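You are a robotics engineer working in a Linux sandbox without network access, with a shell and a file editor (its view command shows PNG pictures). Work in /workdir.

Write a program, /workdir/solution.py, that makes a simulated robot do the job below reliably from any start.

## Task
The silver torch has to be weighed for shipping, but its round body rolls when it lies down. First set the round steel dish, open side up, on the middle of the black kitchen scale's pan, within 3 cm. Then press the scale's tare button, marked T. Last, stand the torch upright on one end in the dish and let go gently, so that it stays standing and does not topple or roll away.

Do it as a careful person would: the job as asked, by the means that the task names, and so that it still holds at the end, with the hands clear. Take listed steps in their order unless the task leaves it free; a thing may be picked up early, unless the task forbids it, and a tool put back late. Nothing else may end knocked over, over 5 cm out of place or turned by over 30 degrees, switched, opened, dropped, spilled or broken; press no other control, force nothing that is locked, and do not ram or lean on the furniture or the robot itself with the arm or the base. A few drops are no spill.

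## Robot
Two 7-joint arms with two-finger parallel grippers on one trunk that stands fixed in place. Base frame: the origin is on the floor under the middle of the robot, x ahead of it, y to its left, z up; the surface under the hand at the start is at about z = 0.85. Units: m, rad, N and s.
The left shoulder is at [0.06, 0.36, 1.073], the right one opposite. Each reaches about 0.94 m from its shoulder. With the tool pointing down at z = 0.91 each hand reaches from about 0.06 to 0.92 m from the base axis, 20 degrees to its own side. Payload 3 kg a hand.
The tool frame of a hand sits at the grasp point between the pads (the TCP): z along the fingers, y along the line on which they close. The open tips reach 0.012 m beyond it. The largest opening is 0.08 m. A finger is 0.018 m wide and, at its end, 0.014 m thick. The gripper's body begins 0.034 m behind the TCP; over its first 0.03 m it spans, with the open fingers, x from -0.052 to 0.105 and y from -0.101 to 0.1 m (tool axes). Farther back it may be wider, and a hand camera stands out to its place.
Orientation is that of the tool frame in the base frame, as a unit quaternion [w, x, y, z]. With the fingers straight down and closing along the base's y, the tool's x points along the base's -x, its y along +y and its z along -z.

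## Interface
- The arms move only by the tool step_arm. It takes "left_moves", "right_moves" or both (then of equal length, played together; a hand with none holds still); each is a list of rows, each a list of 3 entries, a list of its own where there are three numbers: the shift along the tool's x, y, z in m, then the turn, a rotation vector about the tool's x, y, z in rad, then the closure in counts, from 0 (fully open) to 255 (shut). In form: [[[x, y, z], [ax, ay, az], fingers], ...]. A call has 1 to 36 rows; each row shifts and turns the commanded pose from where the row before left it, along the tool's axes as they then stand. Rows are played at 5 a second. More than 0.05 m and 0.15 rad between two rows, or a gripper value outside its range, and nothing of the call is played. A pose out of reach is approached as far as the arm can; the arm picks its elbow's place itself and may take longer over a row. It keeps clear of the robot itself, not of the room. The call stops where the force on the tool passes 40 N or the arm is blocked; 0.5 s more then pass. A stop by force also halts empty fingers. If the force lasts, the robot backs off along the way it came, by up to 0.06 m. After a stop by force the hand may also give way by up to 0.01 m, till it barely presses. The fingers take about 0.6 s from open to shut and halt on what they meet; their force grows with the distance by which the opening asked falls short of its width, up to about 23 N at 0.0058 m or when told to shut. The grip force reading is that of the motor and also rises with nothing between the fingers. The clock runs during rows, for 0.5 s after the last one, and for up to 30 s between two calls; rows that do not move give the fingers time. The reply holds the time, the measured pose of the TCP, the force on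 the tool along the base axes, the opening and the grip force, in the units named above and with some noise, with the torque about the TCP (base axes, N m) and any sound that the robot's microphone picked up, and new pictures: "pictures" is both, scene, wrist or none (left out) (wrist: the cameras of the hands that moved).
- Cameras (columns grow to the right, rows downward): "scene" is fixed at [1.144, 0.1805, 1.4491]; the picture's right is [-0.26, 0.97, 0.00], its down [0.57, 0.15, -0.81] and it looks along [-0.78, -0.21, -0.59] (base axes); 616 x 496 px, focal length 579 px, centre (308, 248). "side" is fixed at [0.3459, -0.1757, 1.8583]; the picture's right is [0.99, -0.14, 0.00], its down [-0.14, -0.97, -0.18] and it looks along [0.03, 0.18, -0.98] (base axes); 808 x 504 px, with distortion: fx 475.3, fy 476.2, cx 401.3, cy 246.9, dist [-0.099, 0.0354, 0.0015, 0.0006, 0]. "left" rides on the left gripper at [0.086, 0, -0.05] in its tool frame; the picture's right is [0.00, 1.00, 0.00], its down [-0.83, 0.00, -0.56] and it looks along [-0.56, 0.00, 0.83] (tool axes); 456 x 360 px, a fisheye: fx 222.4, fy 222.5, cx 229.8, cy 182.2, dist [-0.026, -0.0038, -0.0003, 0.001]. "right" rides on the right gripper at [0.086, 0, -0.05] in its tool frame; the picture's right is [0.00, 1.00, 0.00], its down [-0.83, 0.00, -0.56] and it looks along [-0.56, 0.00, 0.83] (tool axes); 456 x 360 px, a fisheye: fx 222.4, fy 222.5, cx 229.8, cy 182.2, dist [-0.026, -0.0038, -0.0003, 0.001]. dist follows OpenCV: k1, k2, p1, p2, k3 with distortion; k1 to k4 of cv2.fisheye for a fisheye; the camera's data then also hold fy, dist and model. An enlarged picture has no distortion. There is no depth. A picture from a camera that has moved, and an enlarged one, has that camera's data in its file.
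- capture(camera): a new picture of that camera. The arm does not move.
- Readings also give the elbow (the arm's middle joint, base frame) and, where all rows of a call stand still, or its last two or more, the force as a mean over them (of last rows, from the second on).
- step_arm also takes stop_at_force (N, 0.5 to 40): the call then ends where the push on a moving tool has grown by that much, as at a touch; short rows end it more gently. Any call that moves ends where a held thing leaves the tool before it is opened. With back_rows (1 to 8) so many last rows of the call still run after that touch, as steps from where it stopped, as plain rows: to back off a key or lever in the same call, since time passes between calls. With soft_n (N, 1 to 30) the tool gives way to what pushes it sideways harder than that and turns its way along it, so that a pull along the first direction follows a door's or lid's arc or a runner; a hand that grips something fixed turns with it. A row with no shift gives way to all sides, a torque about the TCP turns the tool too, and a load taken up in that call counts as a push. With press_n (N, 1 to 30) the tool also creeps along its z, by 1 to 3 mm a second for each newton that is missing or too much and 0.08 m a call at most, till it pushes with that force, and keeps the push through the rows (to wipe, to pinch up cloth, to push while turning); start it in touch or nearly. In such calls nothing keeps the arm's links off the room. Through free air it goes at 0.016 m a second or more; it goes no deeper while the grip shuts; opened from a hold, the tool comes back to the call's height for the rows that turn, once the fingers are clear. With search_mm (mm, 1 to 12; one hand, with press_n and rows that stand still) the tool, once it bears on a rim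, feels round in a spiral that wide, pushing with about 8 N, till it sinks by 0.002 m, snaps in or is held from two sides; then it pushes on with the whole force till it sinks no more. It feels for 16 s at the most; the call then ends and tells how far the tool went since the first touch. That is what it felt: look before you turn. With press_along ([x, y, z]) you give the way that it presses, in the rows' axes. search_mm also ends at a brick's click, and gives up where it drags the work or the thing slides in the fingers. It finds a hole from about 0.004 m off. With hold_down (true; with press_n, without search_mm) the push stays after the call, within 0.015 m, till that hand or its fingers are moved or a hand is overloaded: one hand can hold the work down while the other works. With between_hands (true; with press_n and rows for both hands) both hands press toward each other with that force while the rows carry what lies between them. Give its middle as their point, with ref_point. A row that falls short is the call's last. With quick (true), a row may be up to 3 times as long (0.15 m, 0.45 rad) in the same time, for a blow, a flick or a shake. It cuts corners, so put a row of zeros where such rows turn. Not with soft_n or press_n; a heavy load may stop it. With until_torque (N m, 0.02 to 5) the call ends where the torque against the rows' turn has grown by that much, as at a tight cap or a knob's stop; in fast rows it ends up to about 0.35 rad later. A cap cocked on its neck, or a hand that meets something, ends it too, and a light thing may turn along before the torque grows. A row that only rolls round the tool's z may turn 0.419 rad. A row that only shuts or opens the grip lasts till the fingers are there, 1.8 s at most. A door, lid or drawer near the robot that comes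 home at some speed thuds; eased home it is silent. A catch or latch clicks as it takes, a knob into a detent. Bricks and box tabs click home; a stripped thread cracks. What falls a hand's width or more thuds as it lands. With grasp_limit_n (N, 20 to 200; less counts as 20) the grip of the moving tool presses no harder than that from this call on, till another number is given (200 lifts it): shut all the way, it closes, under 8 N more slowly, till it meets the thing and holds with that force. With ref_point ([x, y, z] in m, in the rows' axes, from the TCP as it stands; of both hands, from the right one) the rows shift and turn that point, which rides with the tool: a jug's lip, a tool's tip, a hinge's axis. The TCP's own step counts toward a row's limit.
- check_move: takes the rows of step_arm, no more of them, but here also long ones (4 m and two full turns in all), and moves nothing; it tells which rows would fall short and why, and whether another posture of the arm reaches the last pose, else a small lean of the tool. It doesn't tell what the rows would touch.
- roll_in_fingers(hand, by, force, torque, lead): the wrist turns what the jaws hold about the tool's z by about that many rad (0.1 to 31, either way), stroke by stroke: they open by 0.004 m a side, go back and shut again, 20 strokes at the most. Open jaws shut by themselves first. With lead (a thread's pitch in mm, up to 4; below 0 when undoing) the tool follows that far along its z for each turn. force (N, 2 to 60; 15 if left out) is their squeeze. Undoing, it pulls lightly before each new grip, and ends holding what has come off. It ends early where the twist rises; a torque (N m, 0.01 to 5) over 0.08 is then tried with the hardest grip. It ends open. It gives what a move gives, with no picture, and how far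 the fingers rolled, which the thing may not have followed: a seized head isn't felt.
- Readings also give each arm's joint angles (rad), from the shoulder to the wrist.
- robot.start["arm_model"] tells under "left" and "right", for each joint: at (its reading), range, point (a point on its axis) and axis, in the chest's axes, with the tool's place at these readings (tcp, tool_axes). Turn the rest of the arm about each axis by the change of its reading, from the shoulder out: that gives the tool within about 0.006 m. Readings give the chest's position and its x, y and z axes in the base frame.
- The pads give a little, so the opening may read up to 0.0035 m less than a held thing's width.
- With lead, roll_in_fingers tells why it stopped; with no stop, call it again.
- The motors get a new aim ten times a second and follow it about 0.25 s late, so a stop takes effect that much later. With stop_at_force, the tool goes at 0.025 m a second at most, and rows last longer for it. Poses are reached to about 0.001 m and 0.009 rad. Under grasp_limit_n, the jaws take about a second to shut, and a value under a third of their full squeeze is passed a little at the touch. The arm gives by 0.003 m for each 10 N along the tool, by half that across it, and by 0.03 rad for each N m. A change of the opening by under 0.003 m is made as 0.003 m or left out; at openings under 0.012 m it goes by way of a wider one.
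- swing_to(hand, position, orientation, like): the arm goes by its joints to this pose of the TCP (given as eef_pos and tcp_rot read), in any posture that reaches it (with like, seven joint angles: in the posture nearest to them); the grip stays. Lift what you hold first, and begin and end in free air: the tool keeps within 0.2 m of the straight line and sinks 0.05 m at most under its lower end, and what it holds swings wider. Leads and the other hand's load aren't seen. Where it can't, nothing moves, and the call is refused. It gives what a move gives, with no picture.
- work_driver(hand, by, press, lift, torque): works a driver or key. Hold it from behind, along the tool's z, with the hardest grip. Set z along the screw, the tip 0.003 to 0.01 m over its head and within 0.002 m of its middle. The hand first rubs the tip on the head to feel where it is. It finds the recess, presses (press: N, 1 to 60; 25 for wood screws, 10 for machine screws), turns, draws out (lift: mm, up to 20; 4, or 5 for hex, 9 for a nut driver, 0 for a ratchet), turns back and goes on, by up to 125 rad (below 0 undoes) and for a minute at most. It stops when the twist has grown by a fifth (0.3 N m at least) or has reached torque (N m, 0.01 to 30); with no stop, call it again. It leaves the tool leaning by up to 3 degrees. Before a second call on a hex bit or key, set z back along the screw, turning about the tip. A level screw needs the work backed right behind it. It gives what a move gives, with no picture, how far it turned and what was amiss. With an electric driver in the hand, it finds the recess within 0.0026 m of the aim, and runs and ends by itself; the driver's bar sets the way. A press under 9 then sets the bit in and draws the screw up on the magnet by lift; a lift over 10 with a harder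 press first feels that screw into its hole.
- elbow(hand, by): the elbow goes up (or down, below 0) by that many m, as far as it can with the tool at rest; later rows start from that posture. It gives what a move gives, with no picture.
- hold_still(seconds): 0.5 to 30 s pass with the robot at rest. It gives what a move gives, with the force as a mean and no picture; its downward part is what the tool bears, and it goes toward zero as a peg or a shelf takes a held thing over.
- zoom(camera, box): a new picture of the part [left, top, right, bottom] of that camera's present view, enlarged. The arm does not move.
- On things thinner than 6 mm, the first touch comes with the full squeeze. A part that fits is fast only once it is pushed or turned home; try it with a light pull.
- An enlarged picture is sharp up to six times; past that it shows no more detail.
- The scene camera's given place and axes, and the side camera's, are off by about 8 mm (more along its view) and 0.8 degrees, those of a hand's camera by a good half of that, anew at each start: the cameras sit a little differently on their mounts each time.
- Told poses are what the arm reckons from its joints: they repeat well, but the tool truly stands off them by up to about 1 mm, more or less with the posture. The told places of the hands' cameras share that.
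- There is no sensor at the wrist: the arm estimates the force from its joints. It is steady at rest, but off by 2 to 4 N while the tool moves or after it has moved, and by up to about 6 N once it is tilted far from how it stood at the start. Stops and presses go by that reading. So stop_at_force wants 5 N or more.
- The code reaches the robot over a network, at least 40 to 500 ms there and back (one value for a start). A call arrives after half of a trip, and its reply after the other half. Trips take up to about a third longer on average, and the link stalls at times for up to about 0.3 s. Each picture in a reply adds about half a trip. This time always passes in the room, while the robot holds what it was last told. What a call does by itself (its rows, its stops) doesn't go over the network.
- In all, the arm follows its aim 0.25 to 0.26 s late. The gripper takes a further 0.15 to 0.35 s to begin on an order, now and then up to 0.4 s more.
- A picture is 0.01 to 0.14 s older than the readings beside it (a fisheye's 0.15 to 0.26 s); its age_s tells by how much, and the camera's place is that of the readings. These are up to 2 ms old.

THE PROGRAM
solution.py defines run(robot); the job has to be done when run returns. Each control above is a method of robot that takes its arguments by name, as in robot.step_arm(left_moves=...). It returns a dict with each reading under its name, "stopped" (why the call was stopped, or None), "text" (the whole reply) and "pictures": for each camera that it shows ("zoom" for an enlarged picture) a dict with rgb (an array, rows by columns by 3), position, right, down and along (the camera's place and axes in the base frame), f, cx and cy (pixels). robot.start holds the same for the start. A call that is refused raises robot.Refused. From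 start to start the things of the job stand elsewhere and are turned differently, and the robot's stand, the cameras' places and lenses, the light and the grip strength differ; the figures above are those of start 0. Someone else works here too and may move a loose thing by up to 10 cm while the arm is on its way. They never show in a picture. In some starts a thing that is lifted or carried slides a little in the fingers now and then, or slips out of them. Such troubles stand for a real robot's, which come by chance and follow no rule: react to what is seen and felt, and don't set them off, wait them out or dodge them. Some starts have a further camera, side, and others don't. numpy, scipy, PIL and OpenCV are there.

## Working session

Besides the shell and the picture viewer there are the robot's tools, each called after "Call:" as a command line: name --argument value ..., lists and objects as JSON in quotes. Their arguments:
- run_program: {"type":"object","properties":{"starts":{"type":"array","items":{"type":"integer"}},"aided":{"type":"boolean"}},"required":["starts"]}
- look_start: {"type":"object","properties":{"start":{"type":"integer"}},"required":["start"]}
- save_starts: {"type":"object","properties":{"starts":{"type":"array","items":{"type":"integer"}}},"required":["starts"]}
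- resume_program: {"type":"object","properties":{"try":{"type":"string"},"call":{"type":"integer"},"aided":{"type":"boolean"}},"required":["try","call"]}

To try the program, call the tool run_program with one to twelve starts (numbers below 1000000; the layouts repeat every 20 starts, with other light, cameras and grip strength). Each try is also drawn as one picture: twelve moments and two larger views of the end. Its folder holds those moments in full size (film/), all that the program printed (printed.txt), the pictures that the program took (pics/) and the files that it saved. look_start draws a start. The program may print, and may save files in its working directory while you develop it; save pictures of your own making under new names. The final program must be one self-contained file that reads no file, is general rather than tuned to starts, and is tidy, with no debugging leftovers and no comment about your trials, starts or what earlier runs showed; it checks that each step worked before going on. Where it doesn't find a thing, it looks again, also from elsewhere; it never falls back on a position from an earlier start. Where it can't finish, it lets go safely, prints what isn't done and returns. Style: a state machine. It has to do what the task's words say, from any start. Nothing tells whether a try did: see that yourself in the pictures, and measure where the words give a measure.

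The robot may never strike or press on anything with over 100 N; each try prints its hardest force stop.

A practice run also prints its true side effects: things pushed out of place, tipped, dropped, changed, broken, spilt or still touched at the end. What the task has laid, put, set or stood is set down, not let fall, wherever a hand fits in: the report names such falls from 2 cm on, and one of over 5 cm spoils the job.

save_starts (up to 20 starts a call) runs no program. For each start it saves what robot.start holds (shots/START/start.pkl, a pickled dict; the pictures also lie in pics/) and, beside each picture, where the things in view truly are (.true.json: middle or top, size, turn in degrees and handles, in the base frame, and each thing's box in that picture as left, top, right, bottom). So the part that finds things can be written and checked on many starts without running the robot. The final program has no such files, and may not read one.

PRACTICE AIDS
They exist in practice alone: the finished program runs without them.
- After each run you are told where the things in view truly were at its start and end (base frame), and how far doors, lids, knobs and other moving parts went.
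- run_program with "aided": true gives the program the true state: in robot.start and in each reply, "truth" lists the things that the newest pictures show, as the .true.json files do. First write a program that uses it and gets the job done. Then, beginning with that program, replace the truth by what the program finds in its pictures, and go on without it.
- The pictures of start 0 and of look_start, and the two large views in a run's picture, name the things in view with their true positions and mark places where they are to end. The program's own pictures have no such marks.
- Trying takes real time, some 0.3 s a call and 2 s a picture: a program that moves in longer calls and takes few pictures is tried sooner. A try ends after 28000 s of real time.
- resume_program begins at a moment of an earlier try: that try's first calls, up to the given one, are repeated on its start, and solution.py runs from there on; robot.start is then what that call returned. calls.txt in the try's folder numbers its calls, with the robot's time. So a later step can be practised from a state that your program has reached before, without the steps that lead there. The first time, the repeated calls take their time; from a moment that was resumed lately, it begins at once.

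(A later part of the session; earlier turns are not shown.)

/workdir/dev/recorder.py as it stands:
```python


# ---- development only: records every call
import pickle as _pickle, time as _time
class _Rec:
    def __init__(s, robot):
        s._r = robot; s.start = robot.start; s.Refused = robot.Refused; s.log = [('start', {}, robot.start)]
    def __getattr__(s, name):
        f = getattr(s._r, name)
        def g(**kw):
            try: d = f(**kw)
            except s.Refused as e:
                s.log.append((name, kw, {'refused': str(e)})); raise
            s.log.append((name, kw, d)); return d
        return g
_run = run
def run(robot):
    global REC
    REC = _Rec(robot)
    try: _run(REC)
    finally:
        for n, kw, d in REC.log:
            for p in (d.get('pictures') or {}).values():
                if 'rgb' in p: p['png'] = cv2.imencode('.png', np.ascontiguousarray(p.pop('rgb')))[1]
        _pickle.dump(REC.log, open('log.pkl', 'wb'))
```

```bash
cd /workdir; ls; ls runs; wc -l dev/src/*.py; cat dev/build.sh; cat dev/src/a_base.py
```

```text
dev
pics
runs
shots
solution.py
start0
002_start0
003_start0
003_start4
003_start9
004_start11
004_start13
004_start4
005_start14
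005_start7
006_start11
007_start21
007_start22
007_start25
007_start28
007_start32
007_start37
008_start41
008_start45
  228 dev/src/a_base.py
  259 dev/src/b_vision.py
   70 dev/src/c_arm.py
   94 dev/src/d_hand.py
  115 dev/src/e_plan.py
   98 dev/src/f_sight.py
  202 dev/src/g_job.py
 1066 total
#!/bin/bash
cd /workdir/dev; cat src/*.py > sol.py
if [ "$1" = "rec" ]; then cat sol.py recorder.py > ../solution.py; elif [ "$1" = "final" ]; then cp sol.py ../solution.py; fi
"""Set the steel dish on the kitchen scale, tare the scale, and stand the torch in the dish.

The things are found by fitting their outlines to the edges in the pictures. Arm moves are
rehearsed on a model of the arm against a map of what stands on the table. A state machine
(class Job) runs the steps, checks each one, and looks again when a thing has moved or slipped.

A pose is a 4 x 4 matrix in the base frame; most functions also take stacks of poses.
"""
import collections
import itertools

import cv2
import numpy as np
from scipy import ndimage
from scipy.spatial.transform import Rotation

TABLE = 0.85                              # height of the table top
AREA = ((0.16, 1.0), (-0.68, 0.68))       # x and y range in which things are sought
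CELL = 0.01                               # step of the grids over that area
CRUISE = TABLE + 0.3                      # height at which empty hands travel


class Trouble(Exception):
    """A step did not go as planned."""


# ---------------------------------------------------------------------------- poses

def pose(position=(0, 0, 0), turn=(0, 0, 0)):
    position, turn = np.broadcast_arrays(np.array(position, float), np.array(turn, float))
    result = np.tile(np.eye(4), position.shape[:-1] + (1, 1))
    result[..., :3, :3] = Rotation.from_rotvec(turn.reshape(-1, 3).copy()).as_matrix().reshape(
        turn.shape + (3,))
    result[..., :3, 3] = position
    return result


def shift(x=0.0, y=0.0, z=0.0):
    return pose(np.stack(np.broadcast_arrays(x, y, z), -1))


def turn(x=0.0, y=0.0, z=0.0):
    return pose(turn=np.stack(np.broadcast_arrays(x, y, z), -1))


def rotvec(poses):
    matrices = poses[..., :3, :3]
    return Rotation.from_matrix(matrices.reshape(-1, 3, 3)).as_rotvec().reshape(matrices.shape[:-1])


def place_of(poses):
    return poses[..., :3, 3]


def apply(poses, points):
    return points @ np.swapaxes(poses[..., :3, :3], -1, -2) + poses[..., None, :3, 3]


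def placed(poses, balls):
    """Balls (x, y, z, radius) carried along by poses."""
    centres = apply(poses, balls[:, :3])
    return np.concatenate([centres, np.broadcast_to(balls[:, 3:], centres[..., :1].shape)], -1)


def at_height(poses, z):
    return shift(z=z - poses[..., 2, 3]) @ poses


def moved_to(start, position):
    return pose(position, rotvec(start))


def distance(a, b):
    """Distance between two poses as seen from above."""
    return float(np.linalg.norm((place_of(a) - place_of(b))[:2]))


def heading(vector):
    return float(np.arctan2(vector[1], vector[0]))


def lean(of):
    """Angle between a pose's z axis and the vertical."""
    return float(np.arccos(np.clip(of[2, 2], -1, 1)))


def between(a, b, count):
    """count poses in even steps from a (left out) to b, along a new first axis."""
    a, b = np.broadcast_arrays(a, b)
    share = (np.arange(1, count + 1) / count).reshape((-1,) + (1,) * (a.ndim - 1))
    steps = a @ pose(turn=share * rotvec(inverse(a) @ b))
    steps[..., :3, 3] = place_of(a) + share * (place_of(b) - place_of(a))
    return steps


inverse = np.linalg.inv
DOWN = turn(y=np.pi)                      # fingers straight down, camera towards the robot
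HOVER = shift(z=-0.11)                    # from a grip back to where the hand looks at the thing


# ---------------------------------------------------------------------------- the things
# An outline is a set of edge points with their tangents and contrasts. Seen from outside, it runs
# anticlockwise; a contrast of 1 says that the shape's TONE is higher outside, 0 says nothing.

BRIGHTNESS = np.array([1, 1, 1]) / 1.5    # tones: weights of log red, green and blue
WARMTH = np.array([25, -20, -5])


def circle(radius, z, angles):
    """Points and tangents on a circle round the z axis."""
    cos, sin = np.cos(angles), np.sin(angles)
    return (np.stack([radius * cos, radius * sin, z + 0 * cos], -1),
            np.stack([-sin, cos, 0 * cos], -1))


def polyline(corners, step, margin=0.0):
    """Points and tangents along straight lines, keeping a margin from the corners."""
    points, tangents = [], []
    for a, b in itertools.pairwise(np.array(corners, float)):
        length = np.linalg.norm(b - a)
        for along in np.arange(margin + step / 2, length - margin, step):
            points.append(a + (b - a) * along / length)
            tangents.append((b - a) / length)
    return np.array(points), np.array(tangents)


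def rectangle(x, y, z):
    return [(x[i], y[j], z) for i, j in ((0, 0), (1, 0), (1, 1), (0, 1), (0, 0))]


def joined(*parts):
    """One outline from parts of the form (points, tangents, contrast)."""
    points, tangents, contrasts = zip(*parts)
    return (np.concatenate(points, -2), np.concatenate(tangents, -2),
            np.repeat(contrasts, [part.shape[-2] for part in points]))


class Dish:
    """Origin in the middle of its foot, z up."""
    NAME, TONE, DEPTH, SURE = "dish", BRIGHTNESS, 0.003, 0.45
    RIM, HEIGHT, FLOOR_RADIUS, FLOOR = 0.074, 0.042, 0.063, 0.014
    WALL_SLOPE = np.radians(18)
    OPENING, HELD_WIDTH = 0.04, (0.001, 0.012)
    ROUND = np.linspace(0, 2 * np.pi, 36, endpoint=False)
    EDGES = joined((*circle(RIM, HEIGHT, ROUND), 0), (*circle(FLOOR_RADIUS, FLOOR, ROUND), -1))
    BALLS = np.array([(*point, 0.021) for point in circle(0.055, 0.021, ROUND[::3])[0]])
    METAL = circle(0.035, FLOOR, ROUND[::6])[0]
    RESTING = pose()[None]

    @classmethod
    def outline(cls, eyes):
        """The outline as seen from each of the eyes (in the own frame), and which points show."""
        points = cls.EDGES[0]
        sight = eyes[:, None] - points
        at_rim = points + sight * (cls.HEIGHT - points[:, 2:]) / np.maximum(sight[..., 2:], 1e-3)
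        clear = np.linalg.norm(at_rim[..., :2], axis=-1) < cls.RIM - 0.004
        return *cls.EDGES, clear | (points[:, 2] == cls.HEIGHT)


class Scale:
    """Origin on the table under the middle of the pan, x away from the display."""
    NAME, TONE, DEPTH, SURE = "scale", BRIGHTNESS, 0.002, 0.55
    TOP, OPENING = 0.018, 0.0
    BODY = ((-0.128, 0.092), (-0.085, 0.085))
    DISPLAY = ((-0.1165, -0.0915), (-0.0305, 0.0305))
    BUTTON = (-0.104, -0.056, 0.021)
    EDGES = joined((*polyline(rectangle(*BODY, TOP), 0.014, 0.02), 1),
                   (*polyline(rectangle(*DISPLAY, TOP), 0.005, 0.002), -1))
    METAL = None
    BALLS = np.array([(x, y, 0, 0.04) for x in np.linspace(-0.095, 0.06, 5) for y in (-0.05, 0, 0.05)])
    RESTING = turn(z=np.radians(np.arange(0, 360, 8)))

    @classmethod
    def covers(cls, place, points):
        """Which points lie over the scale."""
        low, high = np.transpose(cls.BODY)
        local = apply(inverse(place), points)[..., :2]
        return ((low < local) & (local < high)).all(-1)

    @classmethod
    def outline(cls, eyes):
        return *cls.EDGES, np.ones((len(eyes), len(cls.EDGES[0])), bool)


class Torch:
    """Origin in the middle of its axis, z from the wide head to the tail."""
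    NAME, TONE, DEPTH, SURE = "torch", WARMTH, 0.009, 0.42
    HALF, HEAD, BARREL = 0.0835, 0.022, 0.014
    OPENING, HELD_WIDTH = 0.062, (0.022, 0.036)
    STATIONS = np.linspace(-0.078, 0.078, 18)
    RADII = np.interp(STATIONS, (-0.046, -0.022), (HEAD, BARREL))
    SLOPES = np.gradient(RADII, STATIONS)
    GROOVES = (-0.0655, -0.0585, -0.0515)
    BALLS = np.column_stack([0 * RADII, 0 * RADII, STATIONS, RADII])[1::3]
    METAL = BALLS[:, :3]
    LYING = shift(z=0.019) @ turn(y=np.radians(92.3))     # on head and tail, the tail towards x
    STANDING = shift(z=HALF)
    RESTING = np.array([*turn(z=np.radians(np.arange(0, 360, 10))) @ LYING, STANDING])

    @classmethod
    def outline(cls, eyes):
        facing = np.arctan2(eyes[:, 1:2], eyes[:, :1])
        away = np.hypot(eyes[:, 1:2], eyes[:, :1]) + 1e-6
        graze = np.arccos(np.clip((cls.RADII + cls.SLOPES * (eyes[:, 2:] - cls.STATIONS)) / away,
                                  -1, 1))
        arc = facing + np.linspace(-0.9, 0.9, 7)
        parts = [(circle(cls.RADII, cls.STATIONS, facing + side * graze)[0],
                  circle(cls.SLOPES, 1.0, facing + side * graze)[0], side) for side in (1, -1)]
        parts += [(*circle(cls.HEAD, z, arc[:, 1:-1]), 0) for z in cls.GROOVES]
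        for end, radius in ((-cls.HALF, cls.HEAD), (cls.HALF, cls.BARREL)):
            face_seen = eyes[:, 2:] / end > 1
            parts.append((*circle(radius - 0.001, end, arc + np.pi * face_seen), 0))
        points, tangents, contrasts = joined(*parts)
        return points, tangents, contrasts, np.ones(points.shape[:2], bool)


class Fingers:
    """The open fingers as their own hand's camera sees them, in the tool frame."""
    TONE, DEPTH, METAL = BRIGHTNESS, 0.0, None
    BACK = ((9, 68, -32), (9, 68.5, -21.5), (9, 55.5, -5.5), (9, 55.5, 10), (9, 40, 10))    # mm
    PAD = ((9, 50.8, 10), (9, 50.8, -5.5), (-9, 50, -5.5))
    FRONT = ((-9, 42, -5.5), (-9, 50, -5.5), (-9, 57, -20.5))
    EDGES = joined(*[(*polyline(np.multiply(line, (0.001, 0.001 * side, 0.001)), 0.002), dark * side)
                     for line, dark in ((BACK, 0), (PAD, -1), (FRONT, 0)) for side in (1, -1)])

    @classmethod
    def outline(cls, eyes):
        return *cls.EDGES, np.ones((len(eyes), len(cls.EDGES[0])), bool)
```

```bash
cd /workdir; cat dev/src/b_vision.py
```

```text
# ---------------------------------------------------------------------------- seeing

def edge_field(rgb):
    """Thin edges as unit vectors of twice their normal's angle, so that the sign drops out."""
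    image = cv2.GaussianBlur(rgb.astype(np.float32), (0, 0), 0.9)
    dx, dy = (cv2.Sobel(image, cv2.CV_32F, *order) / 8 for order in ((1, 0), (0, 1)))
    strongest = (dx * dx + dy * dy).argmax(2)[..., None]
    dx, dy = (np.take_along_axis(d, strongest, 2)[..., 0] for d in (dx, dy))
    ridge = cv2.Canny((16 * dx).astype(np.int16), (16 * dy).astype(np.int16), 40, 64,
                      L2gradient=True) > 0
    weight = ridge / (dx * dx + dy * dy + np.float32(4 ** 2))
    return np.dstack([(dx * dx - dy * dy) * weight, 2 * dx * dy * weight])


def widened(field, sigma):
    field = cv2.GaussianBlur(field, (0, 0), sigma) * np.float32(sigma * np.sqrt(2 * np.pi))
    return field / np.maximum(1, np.hypot(field[..., :1], field[..., 1:]))


def sample(image, pixels):
    flat = pixels.reshape(-1, pixels.shape[-2], 2).astype(np.float32)
    values = cv2.remap(image, flat, None, cv2.INTER_LINEAR)
    return values.reshape(pixels.shape[:-1] + image.shape[2:])


def table_grid(height=0.0):
    x, y = np.meshgrid(*(np.arange(*limits, CELL) for limits in AREA), indexing="ij")
    return np.dstack([x, y, np.full(x.shape, TABLE + height)])


class View:
    """A picture with its camera, and with the parts of it that the robot's own arms hide."""

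    def __init__(self, picture, balls, correction=np.eye(4)):
        self.camera = picture
        self.rgb = np.ascontiguousarray(picture["rgb"])
        self.log = np.log(self.rgb.astype(np.float32) + 16)
        self.eye = apply(correction, np.array([picture["position"]], float))[0]
        self.axes = [picture[key] for key in ("right", "down", "along")] @ correction[:3, :3].T
        self.edges = edge_field(self.rgb)
        self.free_range = self._free_range(balls)
        self._fields = {}
        self.bare, self.metal = self._materials()

    def project(self, points):
        camera = self.camera
        x, y, z = np.moveaxis((points - self.eye) @ self.axes.T, -1, 0)
        across = np.hypot(x, y) + 1e-9
        k = camera.get("dist")
        if camera.get("model") == "fisheye":
            angle = np.minimum(np.arctan2(across, z), 1.7)
            radius = angle * np.polyval([*k[::-1], 1], angle * angle)
        else:
            radius = np.minimum(across / np.maximum(z, 1e-3), 3)
            if k is not None:
                radius = radius * np.polyval([k[4], k[1], k[0], 1], np.minimum(radius ** 2, 1.5))
        return np.stack([camera["cx"] + camera["f"] * radius * x / across,
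                         camera["cy"] + camera.get("fy", camera["f"]) * radius * y / across], -1)

    def _free_range(self, balls):
        """For each pixel, how far its ray runs before it meets the robot."""
        free = np.full(self.rgb.shape[:2], 9, np.float32)
        ranges = np.linalg.norm(balls[:, :3] - self.eye, axis=1)
        ring = circle(1, 0, np.linspace(0, 2 * np.pi, 16, endpoint=False))[0]
        for index in np.argsort(-ranges):
            centre, radius, reach = balls[index, :3], balls[index, 3], ranges[index]
            sight = (centre - self.eye) / reach
            if reach > 1.2 * radius and sight @ self.axes[2] > 0.2:
                across = np.linalg.svd(sight[None])[2][1:]
                rim = centre + ring[:, :2] @ across * radius / np.sqrt(1 - (radius / reach) ** 2)
                cv2.fillConvexPoly(free, np.rint(self.project(rim)).astype(np.int32), float(reach))
        if self.camera.get("model") == "fisheye":
            rows, columns = np.indices(free.shape)
            off_centre = np.hypot(columns - free.shape[1] / 2, rows - free.shape[0] / 2)
            free[off_centre > 0.485 * free.shape[1]] = 0
        return cv2.erode(free, np.ones((5, 5)), borderType=cv2.BORDER_CONSTANT, borderValue=0)

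    def sees(self, points, pixels):
        return sample(self.free_range, pixels) > np.linalg.norm(points - self.eye, axis=-1)

    def _materials(self):
        """Masks of the pixels that look like the bare table top, and like bright grey metal."""
        smooth = cv2.GaussianBlur(self.log, (0, 0), 1.0)
        light = smooth.mean(2)
        tint = smooth - light[..., None]
        grid = table_grid()
        pixels = self.project(grid)
        seen = self.sees(grid, pixels)
        if not seen.any():
            return np.zeros((2,) + light.shape, np.float32)
        levels = sample(light, pixels)
        level = np.percentile(levels[seen], 85)
        tint = tint - np.median(sample(tint, pixels)[seen & (levels > level - 0.25)], 0)
        off_colour = np.abs(tint).max(2)
        rough = cv2.GaussianBlur(np.abs(light - cv2.GaussianBlur(light, (0, 0), 2.0)), (0, 0), 1.5)
        alike = np.uint8((light > level - 0.35) & (off_colour < 0.06))
        bare = cv2.morphologyEx(alike & (rough < 0.008), cv2.MORPH_OPEN, np.ones((7, 7)))
        for _ in range(6):
            bare = cv2.dilate(bare, None) & alike
        return np.float32(bare), np.float32((light > level - 0.9) & (off_colour < 0.16))

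    def _blurred(self, thing, level):
        if (thing, level) not in self._fields:
            sigma = 2 ** (level / 2)
            tone = cv2.GaussianBlur((self.log @ thing.TONE).astype(np.float32), (0, 0), 0.8 * sigma)
            self._fields[thing, level] = widened(self.edges, sigma), tone
        return self._fields[thing, level]

    def support(self, thing, poses, slack):
        """For each pose: the summed fit of its outline to the picture, and the share in view."""
        eyes = apply(inverse(poses), self.eye[None])[:, 0]
        points, tangents, contrasts, shown = thing.outline(eyes)
        places = apply(poses, points)
        pixels = self.project(places)
        dx, dy = np.moveaxis(self.project(apply(poses, points + 1e-4 * tangents)) - pixels, -1, 0)
        outward = np.stack([-dy, dx], -1) / (np.hypot(dx, dy)[..., None] + 1e-12)
        zoom = self.camera["f"] / np.linalg.norm(places - self.eye, axis=-1, keepdims=True)
        level = int(np.clip(np.rint(2 * np.log2(slack * np.median(zoom[:, 0]))), 0, 8))
        edges, tone = self._blurred(thing, level)
        reach = np.maximum(thing.DEPTH * zoom, 1 + 2 ** (level / 2))
        edge, (u, v) = sample(edges, pixels), np.moveaxis(outward, -1, 0)
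        on_edge = np.maximum(edge[..., 0] * (u * u - v * v) + edge[..., 1] * 2 * u * v, -0.3)
        rise = sample(tone, pixels + reach * outward) - sample(tone, pixels - reach * outward)
        fit = np.where(contrasts, (on_edge + np.tanh(contrasts * rise)) / 2, on_edge)
        if thing.METAL is not None:
            metal = sample(self.metal, self.project(apply(poses, thing.METAL)))
            fit = fit * np.minimum(metal.mean(1, keepdims=True) / 0.7, 1)
        weights = shown / shown.sum(1, keepdims=True) * self.sees(places, pixels)
        weights = weights * (zoom[:, :1, 0] > 370)        # smaller than that, anything matches
        return (fit * weights).sum(1), weights.sum(1)


def match(thing, poses, views, slack=0.001):
    """How well the outline fits the views: about 1 at best, about 0 for chance."""
    fit, share = np.sum([view.support(thing, poses.reshape(-1, 4, 4), slack) for view in views], 0)
    return (fit / np.maximum(share, 0.75)).reshape(poses.shape[:-2])


def refine(thing, start, views, spread, frame=np.eye(4)):
    """The match and the pose that fits the views best near start.

    spread says how far it may shift along and turn about the axes of frame.
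    """
    random = np.random.default_rng(0)
    pivot = moved_to(frame, place_of(start))

    def varied(steps):
        return pivot @ pose(steps[..., :3], steps[..., 3:]) @ inverse(pivot) @ start

    mean, steps = np.zeros(6), random.normal(size=(400, 6)) * spread
    for slack in (0.004, 0.003, 0.003, 0.002, 0.002, 0.0015, 0.001, 0.001, 0.0007):
        steps[0] = mean
        best = steps[np.argsort(-match(thing, varied(steps), views, slack))[:20]]
        mean = best.mean(0)
        steps = (mean + 0.3 * random.normal(size=(160, 20)) @ (best - mean)
                 + 0.06 * random.normal(size=(160, 6)) * spread)
    return float(match(thing, varied(mean), views)), varied(mean)


def search(thing, poses, views, spread, count=6):
    """Try all the poses roughly and the likeliest ones closely; fits, the best one first."""
    batches = np.array_split(poses, len(poses) // 4000 + 1)
    scores = np.concatenate([match(thing, batch, views, 0.005) for batch in batches])
    fits = []
    for _ in range(count):
        best = poses[scores.argmax()]
        fits.append(refine(thing, best, views, spread))
        alike = np.abs(poses - best)[:, :3].max(1) < (0.5, 0.5, 0.5, 0.025)
        scores[alike.all(1)] = -np.inf
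    return sorted(fits, key=lambda fit: -fit[0])


def mount_correction(picture, tool):
    """How a hand camera truly sits, in the tool frame: found from its view of the open fingers."""
    offsets = np.array(list(itertools.product(np.arange(-0.021, 0.022, 0.003), repeat=3)))
    views = [View(picture, np.zeros((0, 4)))]
    poses = tool @ pose(offsets)
    start = poses[match(Fingers, poses, views, 0.0015).argmax()]
    score, seen = refine(Fingers, start, views, (0.002, 0.002, 0.002, 0.008, 0, 0), tool)
    return score, inverse(seen) @ tool


def count_glyphs(view, scale):
    """How many characters the scale's display shows."""
    (x0, x1), (y0, y1) = Scale.DISPLAY
    x, y = np.meshgrid(np.arange(x0 + 0.002, x1 - 0.002, 0.00025),
                       np.arange(y0 + 0.002, y1 - 0.002, 0.00025), indexing="ij")
    points = apply(scale, np.dstack([x, y, np.full(x.shape, Scale.TOP)]))
    light = sample(view.log, view.project(points)).mean(2)
    parts, count = ndimage.label(light < np.percentile(light, 70) - 0.4)
    return sum(1 for rows, columns in ndimage.find_objects(parts)
               if rows.stop - rows.start > 24 and 0 < columns.start and columns.stop < x.shape[1])


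class Room:
    """What stands on the table: a block of cells, carved by each ray that ends on the bare top."""
    CELLS = np.stack([table_grid(height) for height in np.arange(CELL / 2, 0.26, CELL)], 2)

    def __init__(self):
        self.carvings = collections.deque(maxlen=10)

    def carve(self, view):
        pixels = view.project(self.CELLS)
        seen = view.sees(self.CELLS, pixels)
        self.carvings.append((seen, seen & (sample(view.bare, pixels) > 0.5)))

    def relief(self):
        """Mask of the table top, and an upper bound for the heights of what stands on it."""
        seen, free = np.any(self.carvings, 0)
        parts = ndimage.label(free[..., 0])[0]
        top = np.uint8(parts == 1 + np.bincount(parts.ravel(), minlength=2)[1:].argmax())
        if not top.any():
            raise Trouble("the table is not in view")
        top = cv2.fillConvexPoly(top, cv2.convexHull(cv2.findNonZero(top)), 1) > 0
        return top, CELL * np.cumprod(seen & ~free, 2).sum(2) * ndimage.binary_erosion(top)


def signed_distance(inside):
    return CELL * (ndimage.distance_transform_edt(inside) - ndimage.distance_transform_edt(~inside)
                   + 0.5 - inside)


class Obstacles:
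    """Distances to the clutter, to the table and its edge, and to the things that are not held."""

    def __init__(self, room, places, handled, other_arm):
        grid, (top, heights) = table_grid(), room.relief()
        for thing, place in places.items():
            balls = placed(place, thing.BALLS)
            apart = np.linalg.norm(grid[:, :, None, :2] - balls[:, :2], axis=-1) - balls[:, 3]
            heights[apart.min(2) < 0.025] = 0
        heights[Scale.covers(places[Scale], grid)] = Scale.TOP
        self.clutter = signed_distance(Room.CELLS[..., 2] > TABLE + heights[..., None])
        self.inset = signed_distance(top)
        self.dish = places[Dish] if handled is not Dish else shift(z=-1)
        self.balls = other_arm
        if handled is not Torch:
            self.balls = np.vstack([other_arm, placed(places[Torch], Torch.BALLS)])

    @staticmethod
    def _look_up(field, points):
        cells = (points - Room.CELLS[0, 0, 0])[..., :field.ndim] / CELL
        return ndimage.map_coordinates(field, np.moveaxis(cells, -1, 0), order=1, mode="nearest")

    def gaps(self, balls):
        centres = balls[..., :3]
        above_map = np.maximum(centres[..., 2] - Room.CELLS[0, 0, -1, 2], 0)
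        x, y, z = np.moveaxis(apply(inverse(self.dish), centres), -1, 0)
        squares = ((centres ** 2).sum(-1)[..., None] - 2 * centres @ self.balls[:, :3].T
                   + (self.balls[:, :3] ** 2).sum(1))
        return np.min([self._look_up(self.clutter, centres) + above_map,
                       centres[..., 2] - TABLE,
                       np.hypot(np.hypot(x, y) - Dish.RIM, np.maximum(z - Dish.HEIGHT, 0)),
                       (np.sqrt(np.abs(squares)) - self.balls[:, 3]).min(-1)], 0) - balls[..., 3]

    def edge_distance(self, points):
        return self._look_up(self.inset, points)
```

```bash
cd /workdir; cat dev/src/f_sight.py dev/src/g_job.py
```

```text
# ---------------------------------------------------------------------------- finding the things

def spun_like(thing, place, other):
    """A round thing looks the same however it is spun about its axis: spin it to match other."""
    if thing is Scale:
        return place
    return place @ turn(z=heading((inverse(place) @ other)[:3, 0]))


class Sight:
    """Takes pictures with the hand cameras and keeps track of where the things are."""
    FLAT = (0.005, 0.005, 0, 0, 0, 0.06)              # spreads for refine()
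    FREE = (0.005, 0.005, 0.006, 0.08, 0.08, 0.06)

    def __init__(self, robot, hands):
        self.robot, self.hands = robot, hands
        self.room, self.places = Room(), {}
        for hand in hands:
            self._wide_view(hand, robot.start["pictures"][hand.side])

    def _view(self, hand, picture):
        balls = np.vstack([each.balls() for each in self.hands])
        return View(picture, balls, hand.pose @ hand.mount[1] @ inverse(hand.pose))

    def _wide_view(self, hand, picture):
        if hand.width > 0.079:
            hand.mount = max(hand.mount, mount_correction(picture, hand.pose), key=lambda m: m[0])
        view = self._view(hand, picture)
        self.room.carve(view)
        return view

    def look(self, hand):
        return self._wide_view(hand, self.robot.capture(camera=hand.side)["pictures"][hand.side])

    def enlarge(self, views, point, radius):
        """An enlarged picture round a point, from the hand that sees it best. views: by hand."""
        ring = point + circle(radius, 0, Dish.ROUND)[0][None]

        def merit(hand):
            view = views[hand]
            return view.sees(ring, view.project(ring)).mean() / np.linalg.norm(point - view.eye)

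        hand = max(views, key=merit)
        view = views[hand]
        half = np.clip(radius * view.camera["f"] / np.linalg.norm(point - view.eye), 25, 150)
        centre = np.clip(view.project(point), half, np.array(view.rgb.shape[1::-1]) - half)
        box = [int(value) for value in (*(centre - half), *(centre + half))]
        return self._view(hand, self.robot.zoom(camera=hand.side, box=box)["pictures"]["zoom"])

    def _spots(self, thing, views, near, radius):
        """Points on the table, scale or dish at which the thing might rest."""
        grid = table_grid()
        if near is None:
            pixels = [view.project(grid) for view in views]
            bare = np.any([view.sees(grid, at) & (sample(view.bare, at) > 0.5)
                           for view, at in zip(views, pixels)], 0)
            taken = ndimage.binary_fill_holes(~bare & self.room.relief()[0])
            spots = grid[ndimage.binary_dilation(taken, iterations=2)]
        else:
            spots = grid[np.linalg.norm(grid[..., :2] - place_of(near)[:2], axis=-1) < radius]
        if thing is not Scale:
            spots[Scale.covers(self.places[Scale], spots), 2] += Scale.TOP
        if thing is Torch:
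            dish = place_of(self.places[Dish])
            inside = np.linalg.norm(spots[:, :2] - dish[:2], axis=1) < Dish.FLOOR_RADIUS
            spots[inside, 2] = dish[2] + Dish.FLOOR
        return pose(spots)

    def _fits(self, thing, views, near=None, radius=None):
        """Fits of the thing in the poses in which it usually rests, the best one first."""
        spots = self._spots(thing, views, near, radius)
        poses = (spots[:, None] @ thing.RESTING).reshape(-1, 4, 4)
        return search(thing, poses, views, self.FLAT, 6 if near is None else 4)

    def track(self, thing, views, near, radius):
        """Look for the thing round a pose, also tilted or propped up; says whether it is there."""
        score, place = self._fits(thing, views, near, radius)[0]
        if thing is not Scale:
            loose = refine(thing, place, views, self.FREE)
            if loose[0] > score + 0.1:
                score, place = loose
        print("track", thing.NAME, round(score, 2), np.round(place_of(place), 3), round(lean(place), 2))
        if score > thing.SURE:
            self.places[thing] = place
        return score > thing.SURE

    def find(self, thing, views):
        """Search the whole table, and make sure of the find in an enlarged picture."""
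        tried = []
        for score, place in self._fits(thing, list(views.values())):
            print("find", thing.NAME, round(score, 2), np.round(place_of(place), 3))
            if len(tried) < 4 and all(distance(place, other) > 0.04 for other in tried):
                tried.append(place)
                if self.track(thing, [self.enlarge(views, place_of(place), 0.16)], place, 0.05):
                    return
        raise Trouble(f"the {thing.NAME} was not found")


# ---------------------------------------------------------------------------- the job

Task = collections.namedtuple("Task", "thing goal family")


class Job:
    """The state machine. Each state is a method that returns the next state."""
    LOOKOUTS = ((0.40, 0.25, 1.17), (0.52, 0.17, 1.19), (0.36, 0.38, 1.16), (0.64, 0.30, 1.2))
    PARKING = (0.35, 0.5, 1.2)
    MOST_ROUNDS = 24

    def __init__(self, robot):
        self.robot = robot
        self.hands = [Hand(robot, side) for side in ("left", "right")]
        self.sight = Sight(robot, self.hands)
        self.places = self.sight.places
        self.hand = self.hands[0]         # the hand at work
        self.task = self.plan = None
        self.settled = set()              # the things that a hand has set down at their goals
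        self.presses = self.clicks = 0    # of the tare button, since the dish was set down
        self.tared = False
        self.rounds = self.failed_surveys = 0

    def run(self):
        state = self.survey
        while state:
            print("--", state.__name__)
            try:
                state = state()
            except (Trouble, self.robot.Refused) as trouble:
                print(f"Setback in {state.__name__}: {trouble}")
                self.rounds += 1
                state = self.recover if self.rounds < self.MOST_ROUNDS else self.give_up

    # ------------------------------------------------------------------------ what is done

    def pan(self):
        return self.places[Scale] @ shift(z=Scale.TOP)

    def dish_done(self):
        return (Dish in self.settled and lean(self.places[Dish]) < 0.1
                and distance(self.places[Dish], self.pan()) < (0.027 if self.tared else 0.018))

    def torch_done(self):
        return (Torch in self.settled and lean(self.places[Torch]) < 0.12
                and distance(self.places[Torch], self.places[Dish]) < Dish.FLOOR_RADIUS - Torch.HEAD)

    def holding(self):
        if self.task is None or self.task.goal is None or self.hand.closure < 255:
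            return False
        least, most = self.task.thing.HELD_WIDTH
        return least < self.hand.width < most

    # ------------------------------------------------------------------------ states

    def survey(self):
        """Look over the table with both hands; after a failure, from somewhere else."""
        lookout = self.LOOKOUTS[self.failed_surveys % len(self.LOOKOUTS)]
        self.failed_surveys += 1
        for hand in sorted(self.hands, key=lambda each: each is not self.hand):
            hand.go_to(hand.station(*lookout))
        views = {hand: self.sight.look(hand) for hand in self.hands}
        for thing in (Scale, Dish, Torch):
            self.sight.find(thing, views)
        self.failed_surveys -= 1
        display = apply(self.places[Scale], np.array([[*np.mean(Scale.DISPLAY, 1), Scale.TOP]]))[0]
        glyphs = count_glyphs(self.sight.enlarge(views, display, 0.05), self.places[Scale])
        print("glyphs", glyphs)
        if self.presses and not self.tared:
            self.tared = glyphs == len("0g") or self.clicks > 1
        return self.choose

    def choose(self):
        """Pick the first step that is not done yet."""
        dish, torch = self.places[Dish], self.places[Torch]
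        if self.dish_done() and self.tared and self.torch_done():
            return self.finish
        self.rounds += 1
        if self.rounds >= self.MOST_ROUNDS:
            return self.give_up
        torch_routes = standing_torch_routes if lean(torch) < 0.4 else lying_torch_routes
        if not self.dish_done():
            self.task = Task(Dish, self.pan(), dish_routes(dish, self.pan()))
        elif not self.tared:
            self.task = Task(Scale, None, button_routes)
        else:
            goal = pose(place_of(dish)) @ shift(z=Dish.FLOOR) @ Torch.STANDING
            self.task = Task(Torch, goal, torch_routes(torch, goal))
        return self.approach

    def approach(self):
        """Plan the step, bring the better hand over the thing and see that it is still there."""
        thing, goal, family = self.task
        start, plans = self.places[thing], []
        for hand, other in (self.hands, self.hands[::-1]):
            parked = other.model.balls(other.posture(other.station(*self.PARKING))[None], 0.08)[0]
            obstacles = Obstacles(self.sight.room, self.places, thing, parked[[1, 3, 5, 9, 10, 22, 27]])
            plans.append((best_plan(hand, thing, start, goal, family, obstacles), other))
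        self.plan, other = min(plans, key=lambda entry: entry[0].cost)
        print("plan", [round(p.cost, 1) for p, _ in plans], self.plan.joints.round(1), place_of(self.plan.grip).round(3),
              [(*place_of(w).round(2).tolist(), round(np.degrees(heading(w[:3, 0] + w[:3, 2])))) for w in self.plan.way[-3:]])
        self.hand = hand = self.plan.hand
        other.go_to(other.station(*self.PARKING))
        hand.withdraw()
        hover = start @ self.plan.grip @ HOVER
        hand.swing(at_height(hover, CRUISE), self.plan.joints)
        hand.move(hover)
        if not self.sight.track(thing, [self.sight.look(hand)], start, 0.12):
            raise Trouble(f"the {thing.NAME} is no longer there")
        self.places[thing] = spun_like(thing, self.places[thing], start)
        change = inverse(start) @ self.places[thing]
        if np.linalg.norm(place_of(change)) > 0.02 or np.linalg.norm(rotvec(change)) > 0.2:
            print(f"The {thing.NAME} has moved.")
            return self.choose
        return self.press if thing is Scale else self.take

    def take(self):
        thing, hand = self.task.thing, self.hand
        grasp = self.places[thing] @ self.plan.grip
        hand.grip(thing.OPENING)
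        hand.move(grasp @ shift(z=-0.045))
        hand.move(grasp, stride=0.005, stop_at_force=8)
        self.settled.discard(thing)
        if thing is Dish:
            self.tared, self.presses, self.clicks = False, 0, 0
        hand.grip(0)
        if not self.holding():
            raise Trouble(f"the fingers missed the {thing.NAME}")
        return self.carry

    def carry(self):
        """Bring the thing over its goal, and make up for any sliding in the fingers."""
        thing, hand, grip, way = self.task.thing, self.hand, self.plan.grip, self.plan.way
        for steps in (way[:-1], way[-1:]):
            hand.move(*[step @ grip for step in steps], stride=0.03)
            if not self.holding():
                raise Trouble(f"the {thing.NAME} has slipped out")
            expected, views = hand.pose @ inverse(grip), [self.sight.look(hand)]
            score, seen = refine(thing, expected, views, (0.006, 0.002, 0.004, 0.03, 0.12, 0.02), hand.pose)
            print("held", round(score, 2), round(float(match(thing, expected, views)), 2), (place_of(inverse(hand.pose) @ seen) - place_of(inverse(grip))).round(4), rotvec(inverse(hand.pose) @ seen @ grip).round(2))
            if score > max(thing.SURE, match(thing, expected, views) + 0.15):
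                grip = inverse(seen) @ hand.pose
        self.plan = self.plan._replace(grip=grip)
        return self.set_down

    def set_down(self):
        """Lower the thing till it is felt to stand, and only then let go."""
        thing, hand = self.task.thing, self.hand
        resting = at_height(self.plan.way[-1], self.task.goal[2, 3]) @ self.plan.grip
        hand.move(self.plan.way[-1] @ self.plan.grip)
        hand.move(shift(z=0.012) @ resting, stride=0.005, stop_at_force=8)
        hand.touch_down(0.026, 0.0015)
        print("touch", round(hand.pose[2, 3] - resting[2, 3], 4))
        if not self.holding():
            raise Trouble(f"the {thing.NAME} has slipped out")
        hand.grip(thing.OPENING if thing is Dish else 0.08)
        self.settled.add(thing)
        return self.survey

    def press(self):
        """Press the tare button with shut fingers; the next survey reads the display."""
        hand = self.hand
        hand.grip(0)
        hand.move(shift(z=0.01) @ self.places[Scale] @ self.plan.grip, stride=0.02)
        reply = hand.touch_down(0.018, 0.001)
        print("press", round(hand.pose[2, 3], 4), "click" in reply["text"])
        self.presses += 1
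        self.clicks += "click" in reply["text"]
        return self.survey

    def recover(self):
        """Put back what is still held, free the fingers and look again."""
        self.let_go()
        return self.survey

    def let_go(self):
        hand = self.hand
        if self.holding() and hand.trail:
            low = shift(z=0.02) @ hand.trail[0]
            hand.move(*[step for step in hand.trail[::-1] if step[2, 3] > low[2, 3]], low, stride=0.03)
            hand.touch_down(0.035, 0.0015)
        if self.task and self.task.goal is not None and hand.closure == 255:
            hand.grip(self.task.thing.OPENING)

    def finish(self):
        print("Done: the dish is on the pan, the scale is tared and the torch stands in the dish.")

    def give_up(self):
        try:
            self.let_go()
            self.hand.withdraw()
        except (Trouble, self.robot.Refused) as trouble:
            print(f"The hand could not be brought clear: {trouble}")
        steps = (("dish on the pan", self.dish_done()), ("tare", self.tared),
                 ("torch standing in the dish", self.torch_done()))
        print("Not done:", ", ".join(name for name, done in steps if not done))


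def run(robot):
    Job(robot).run()
```

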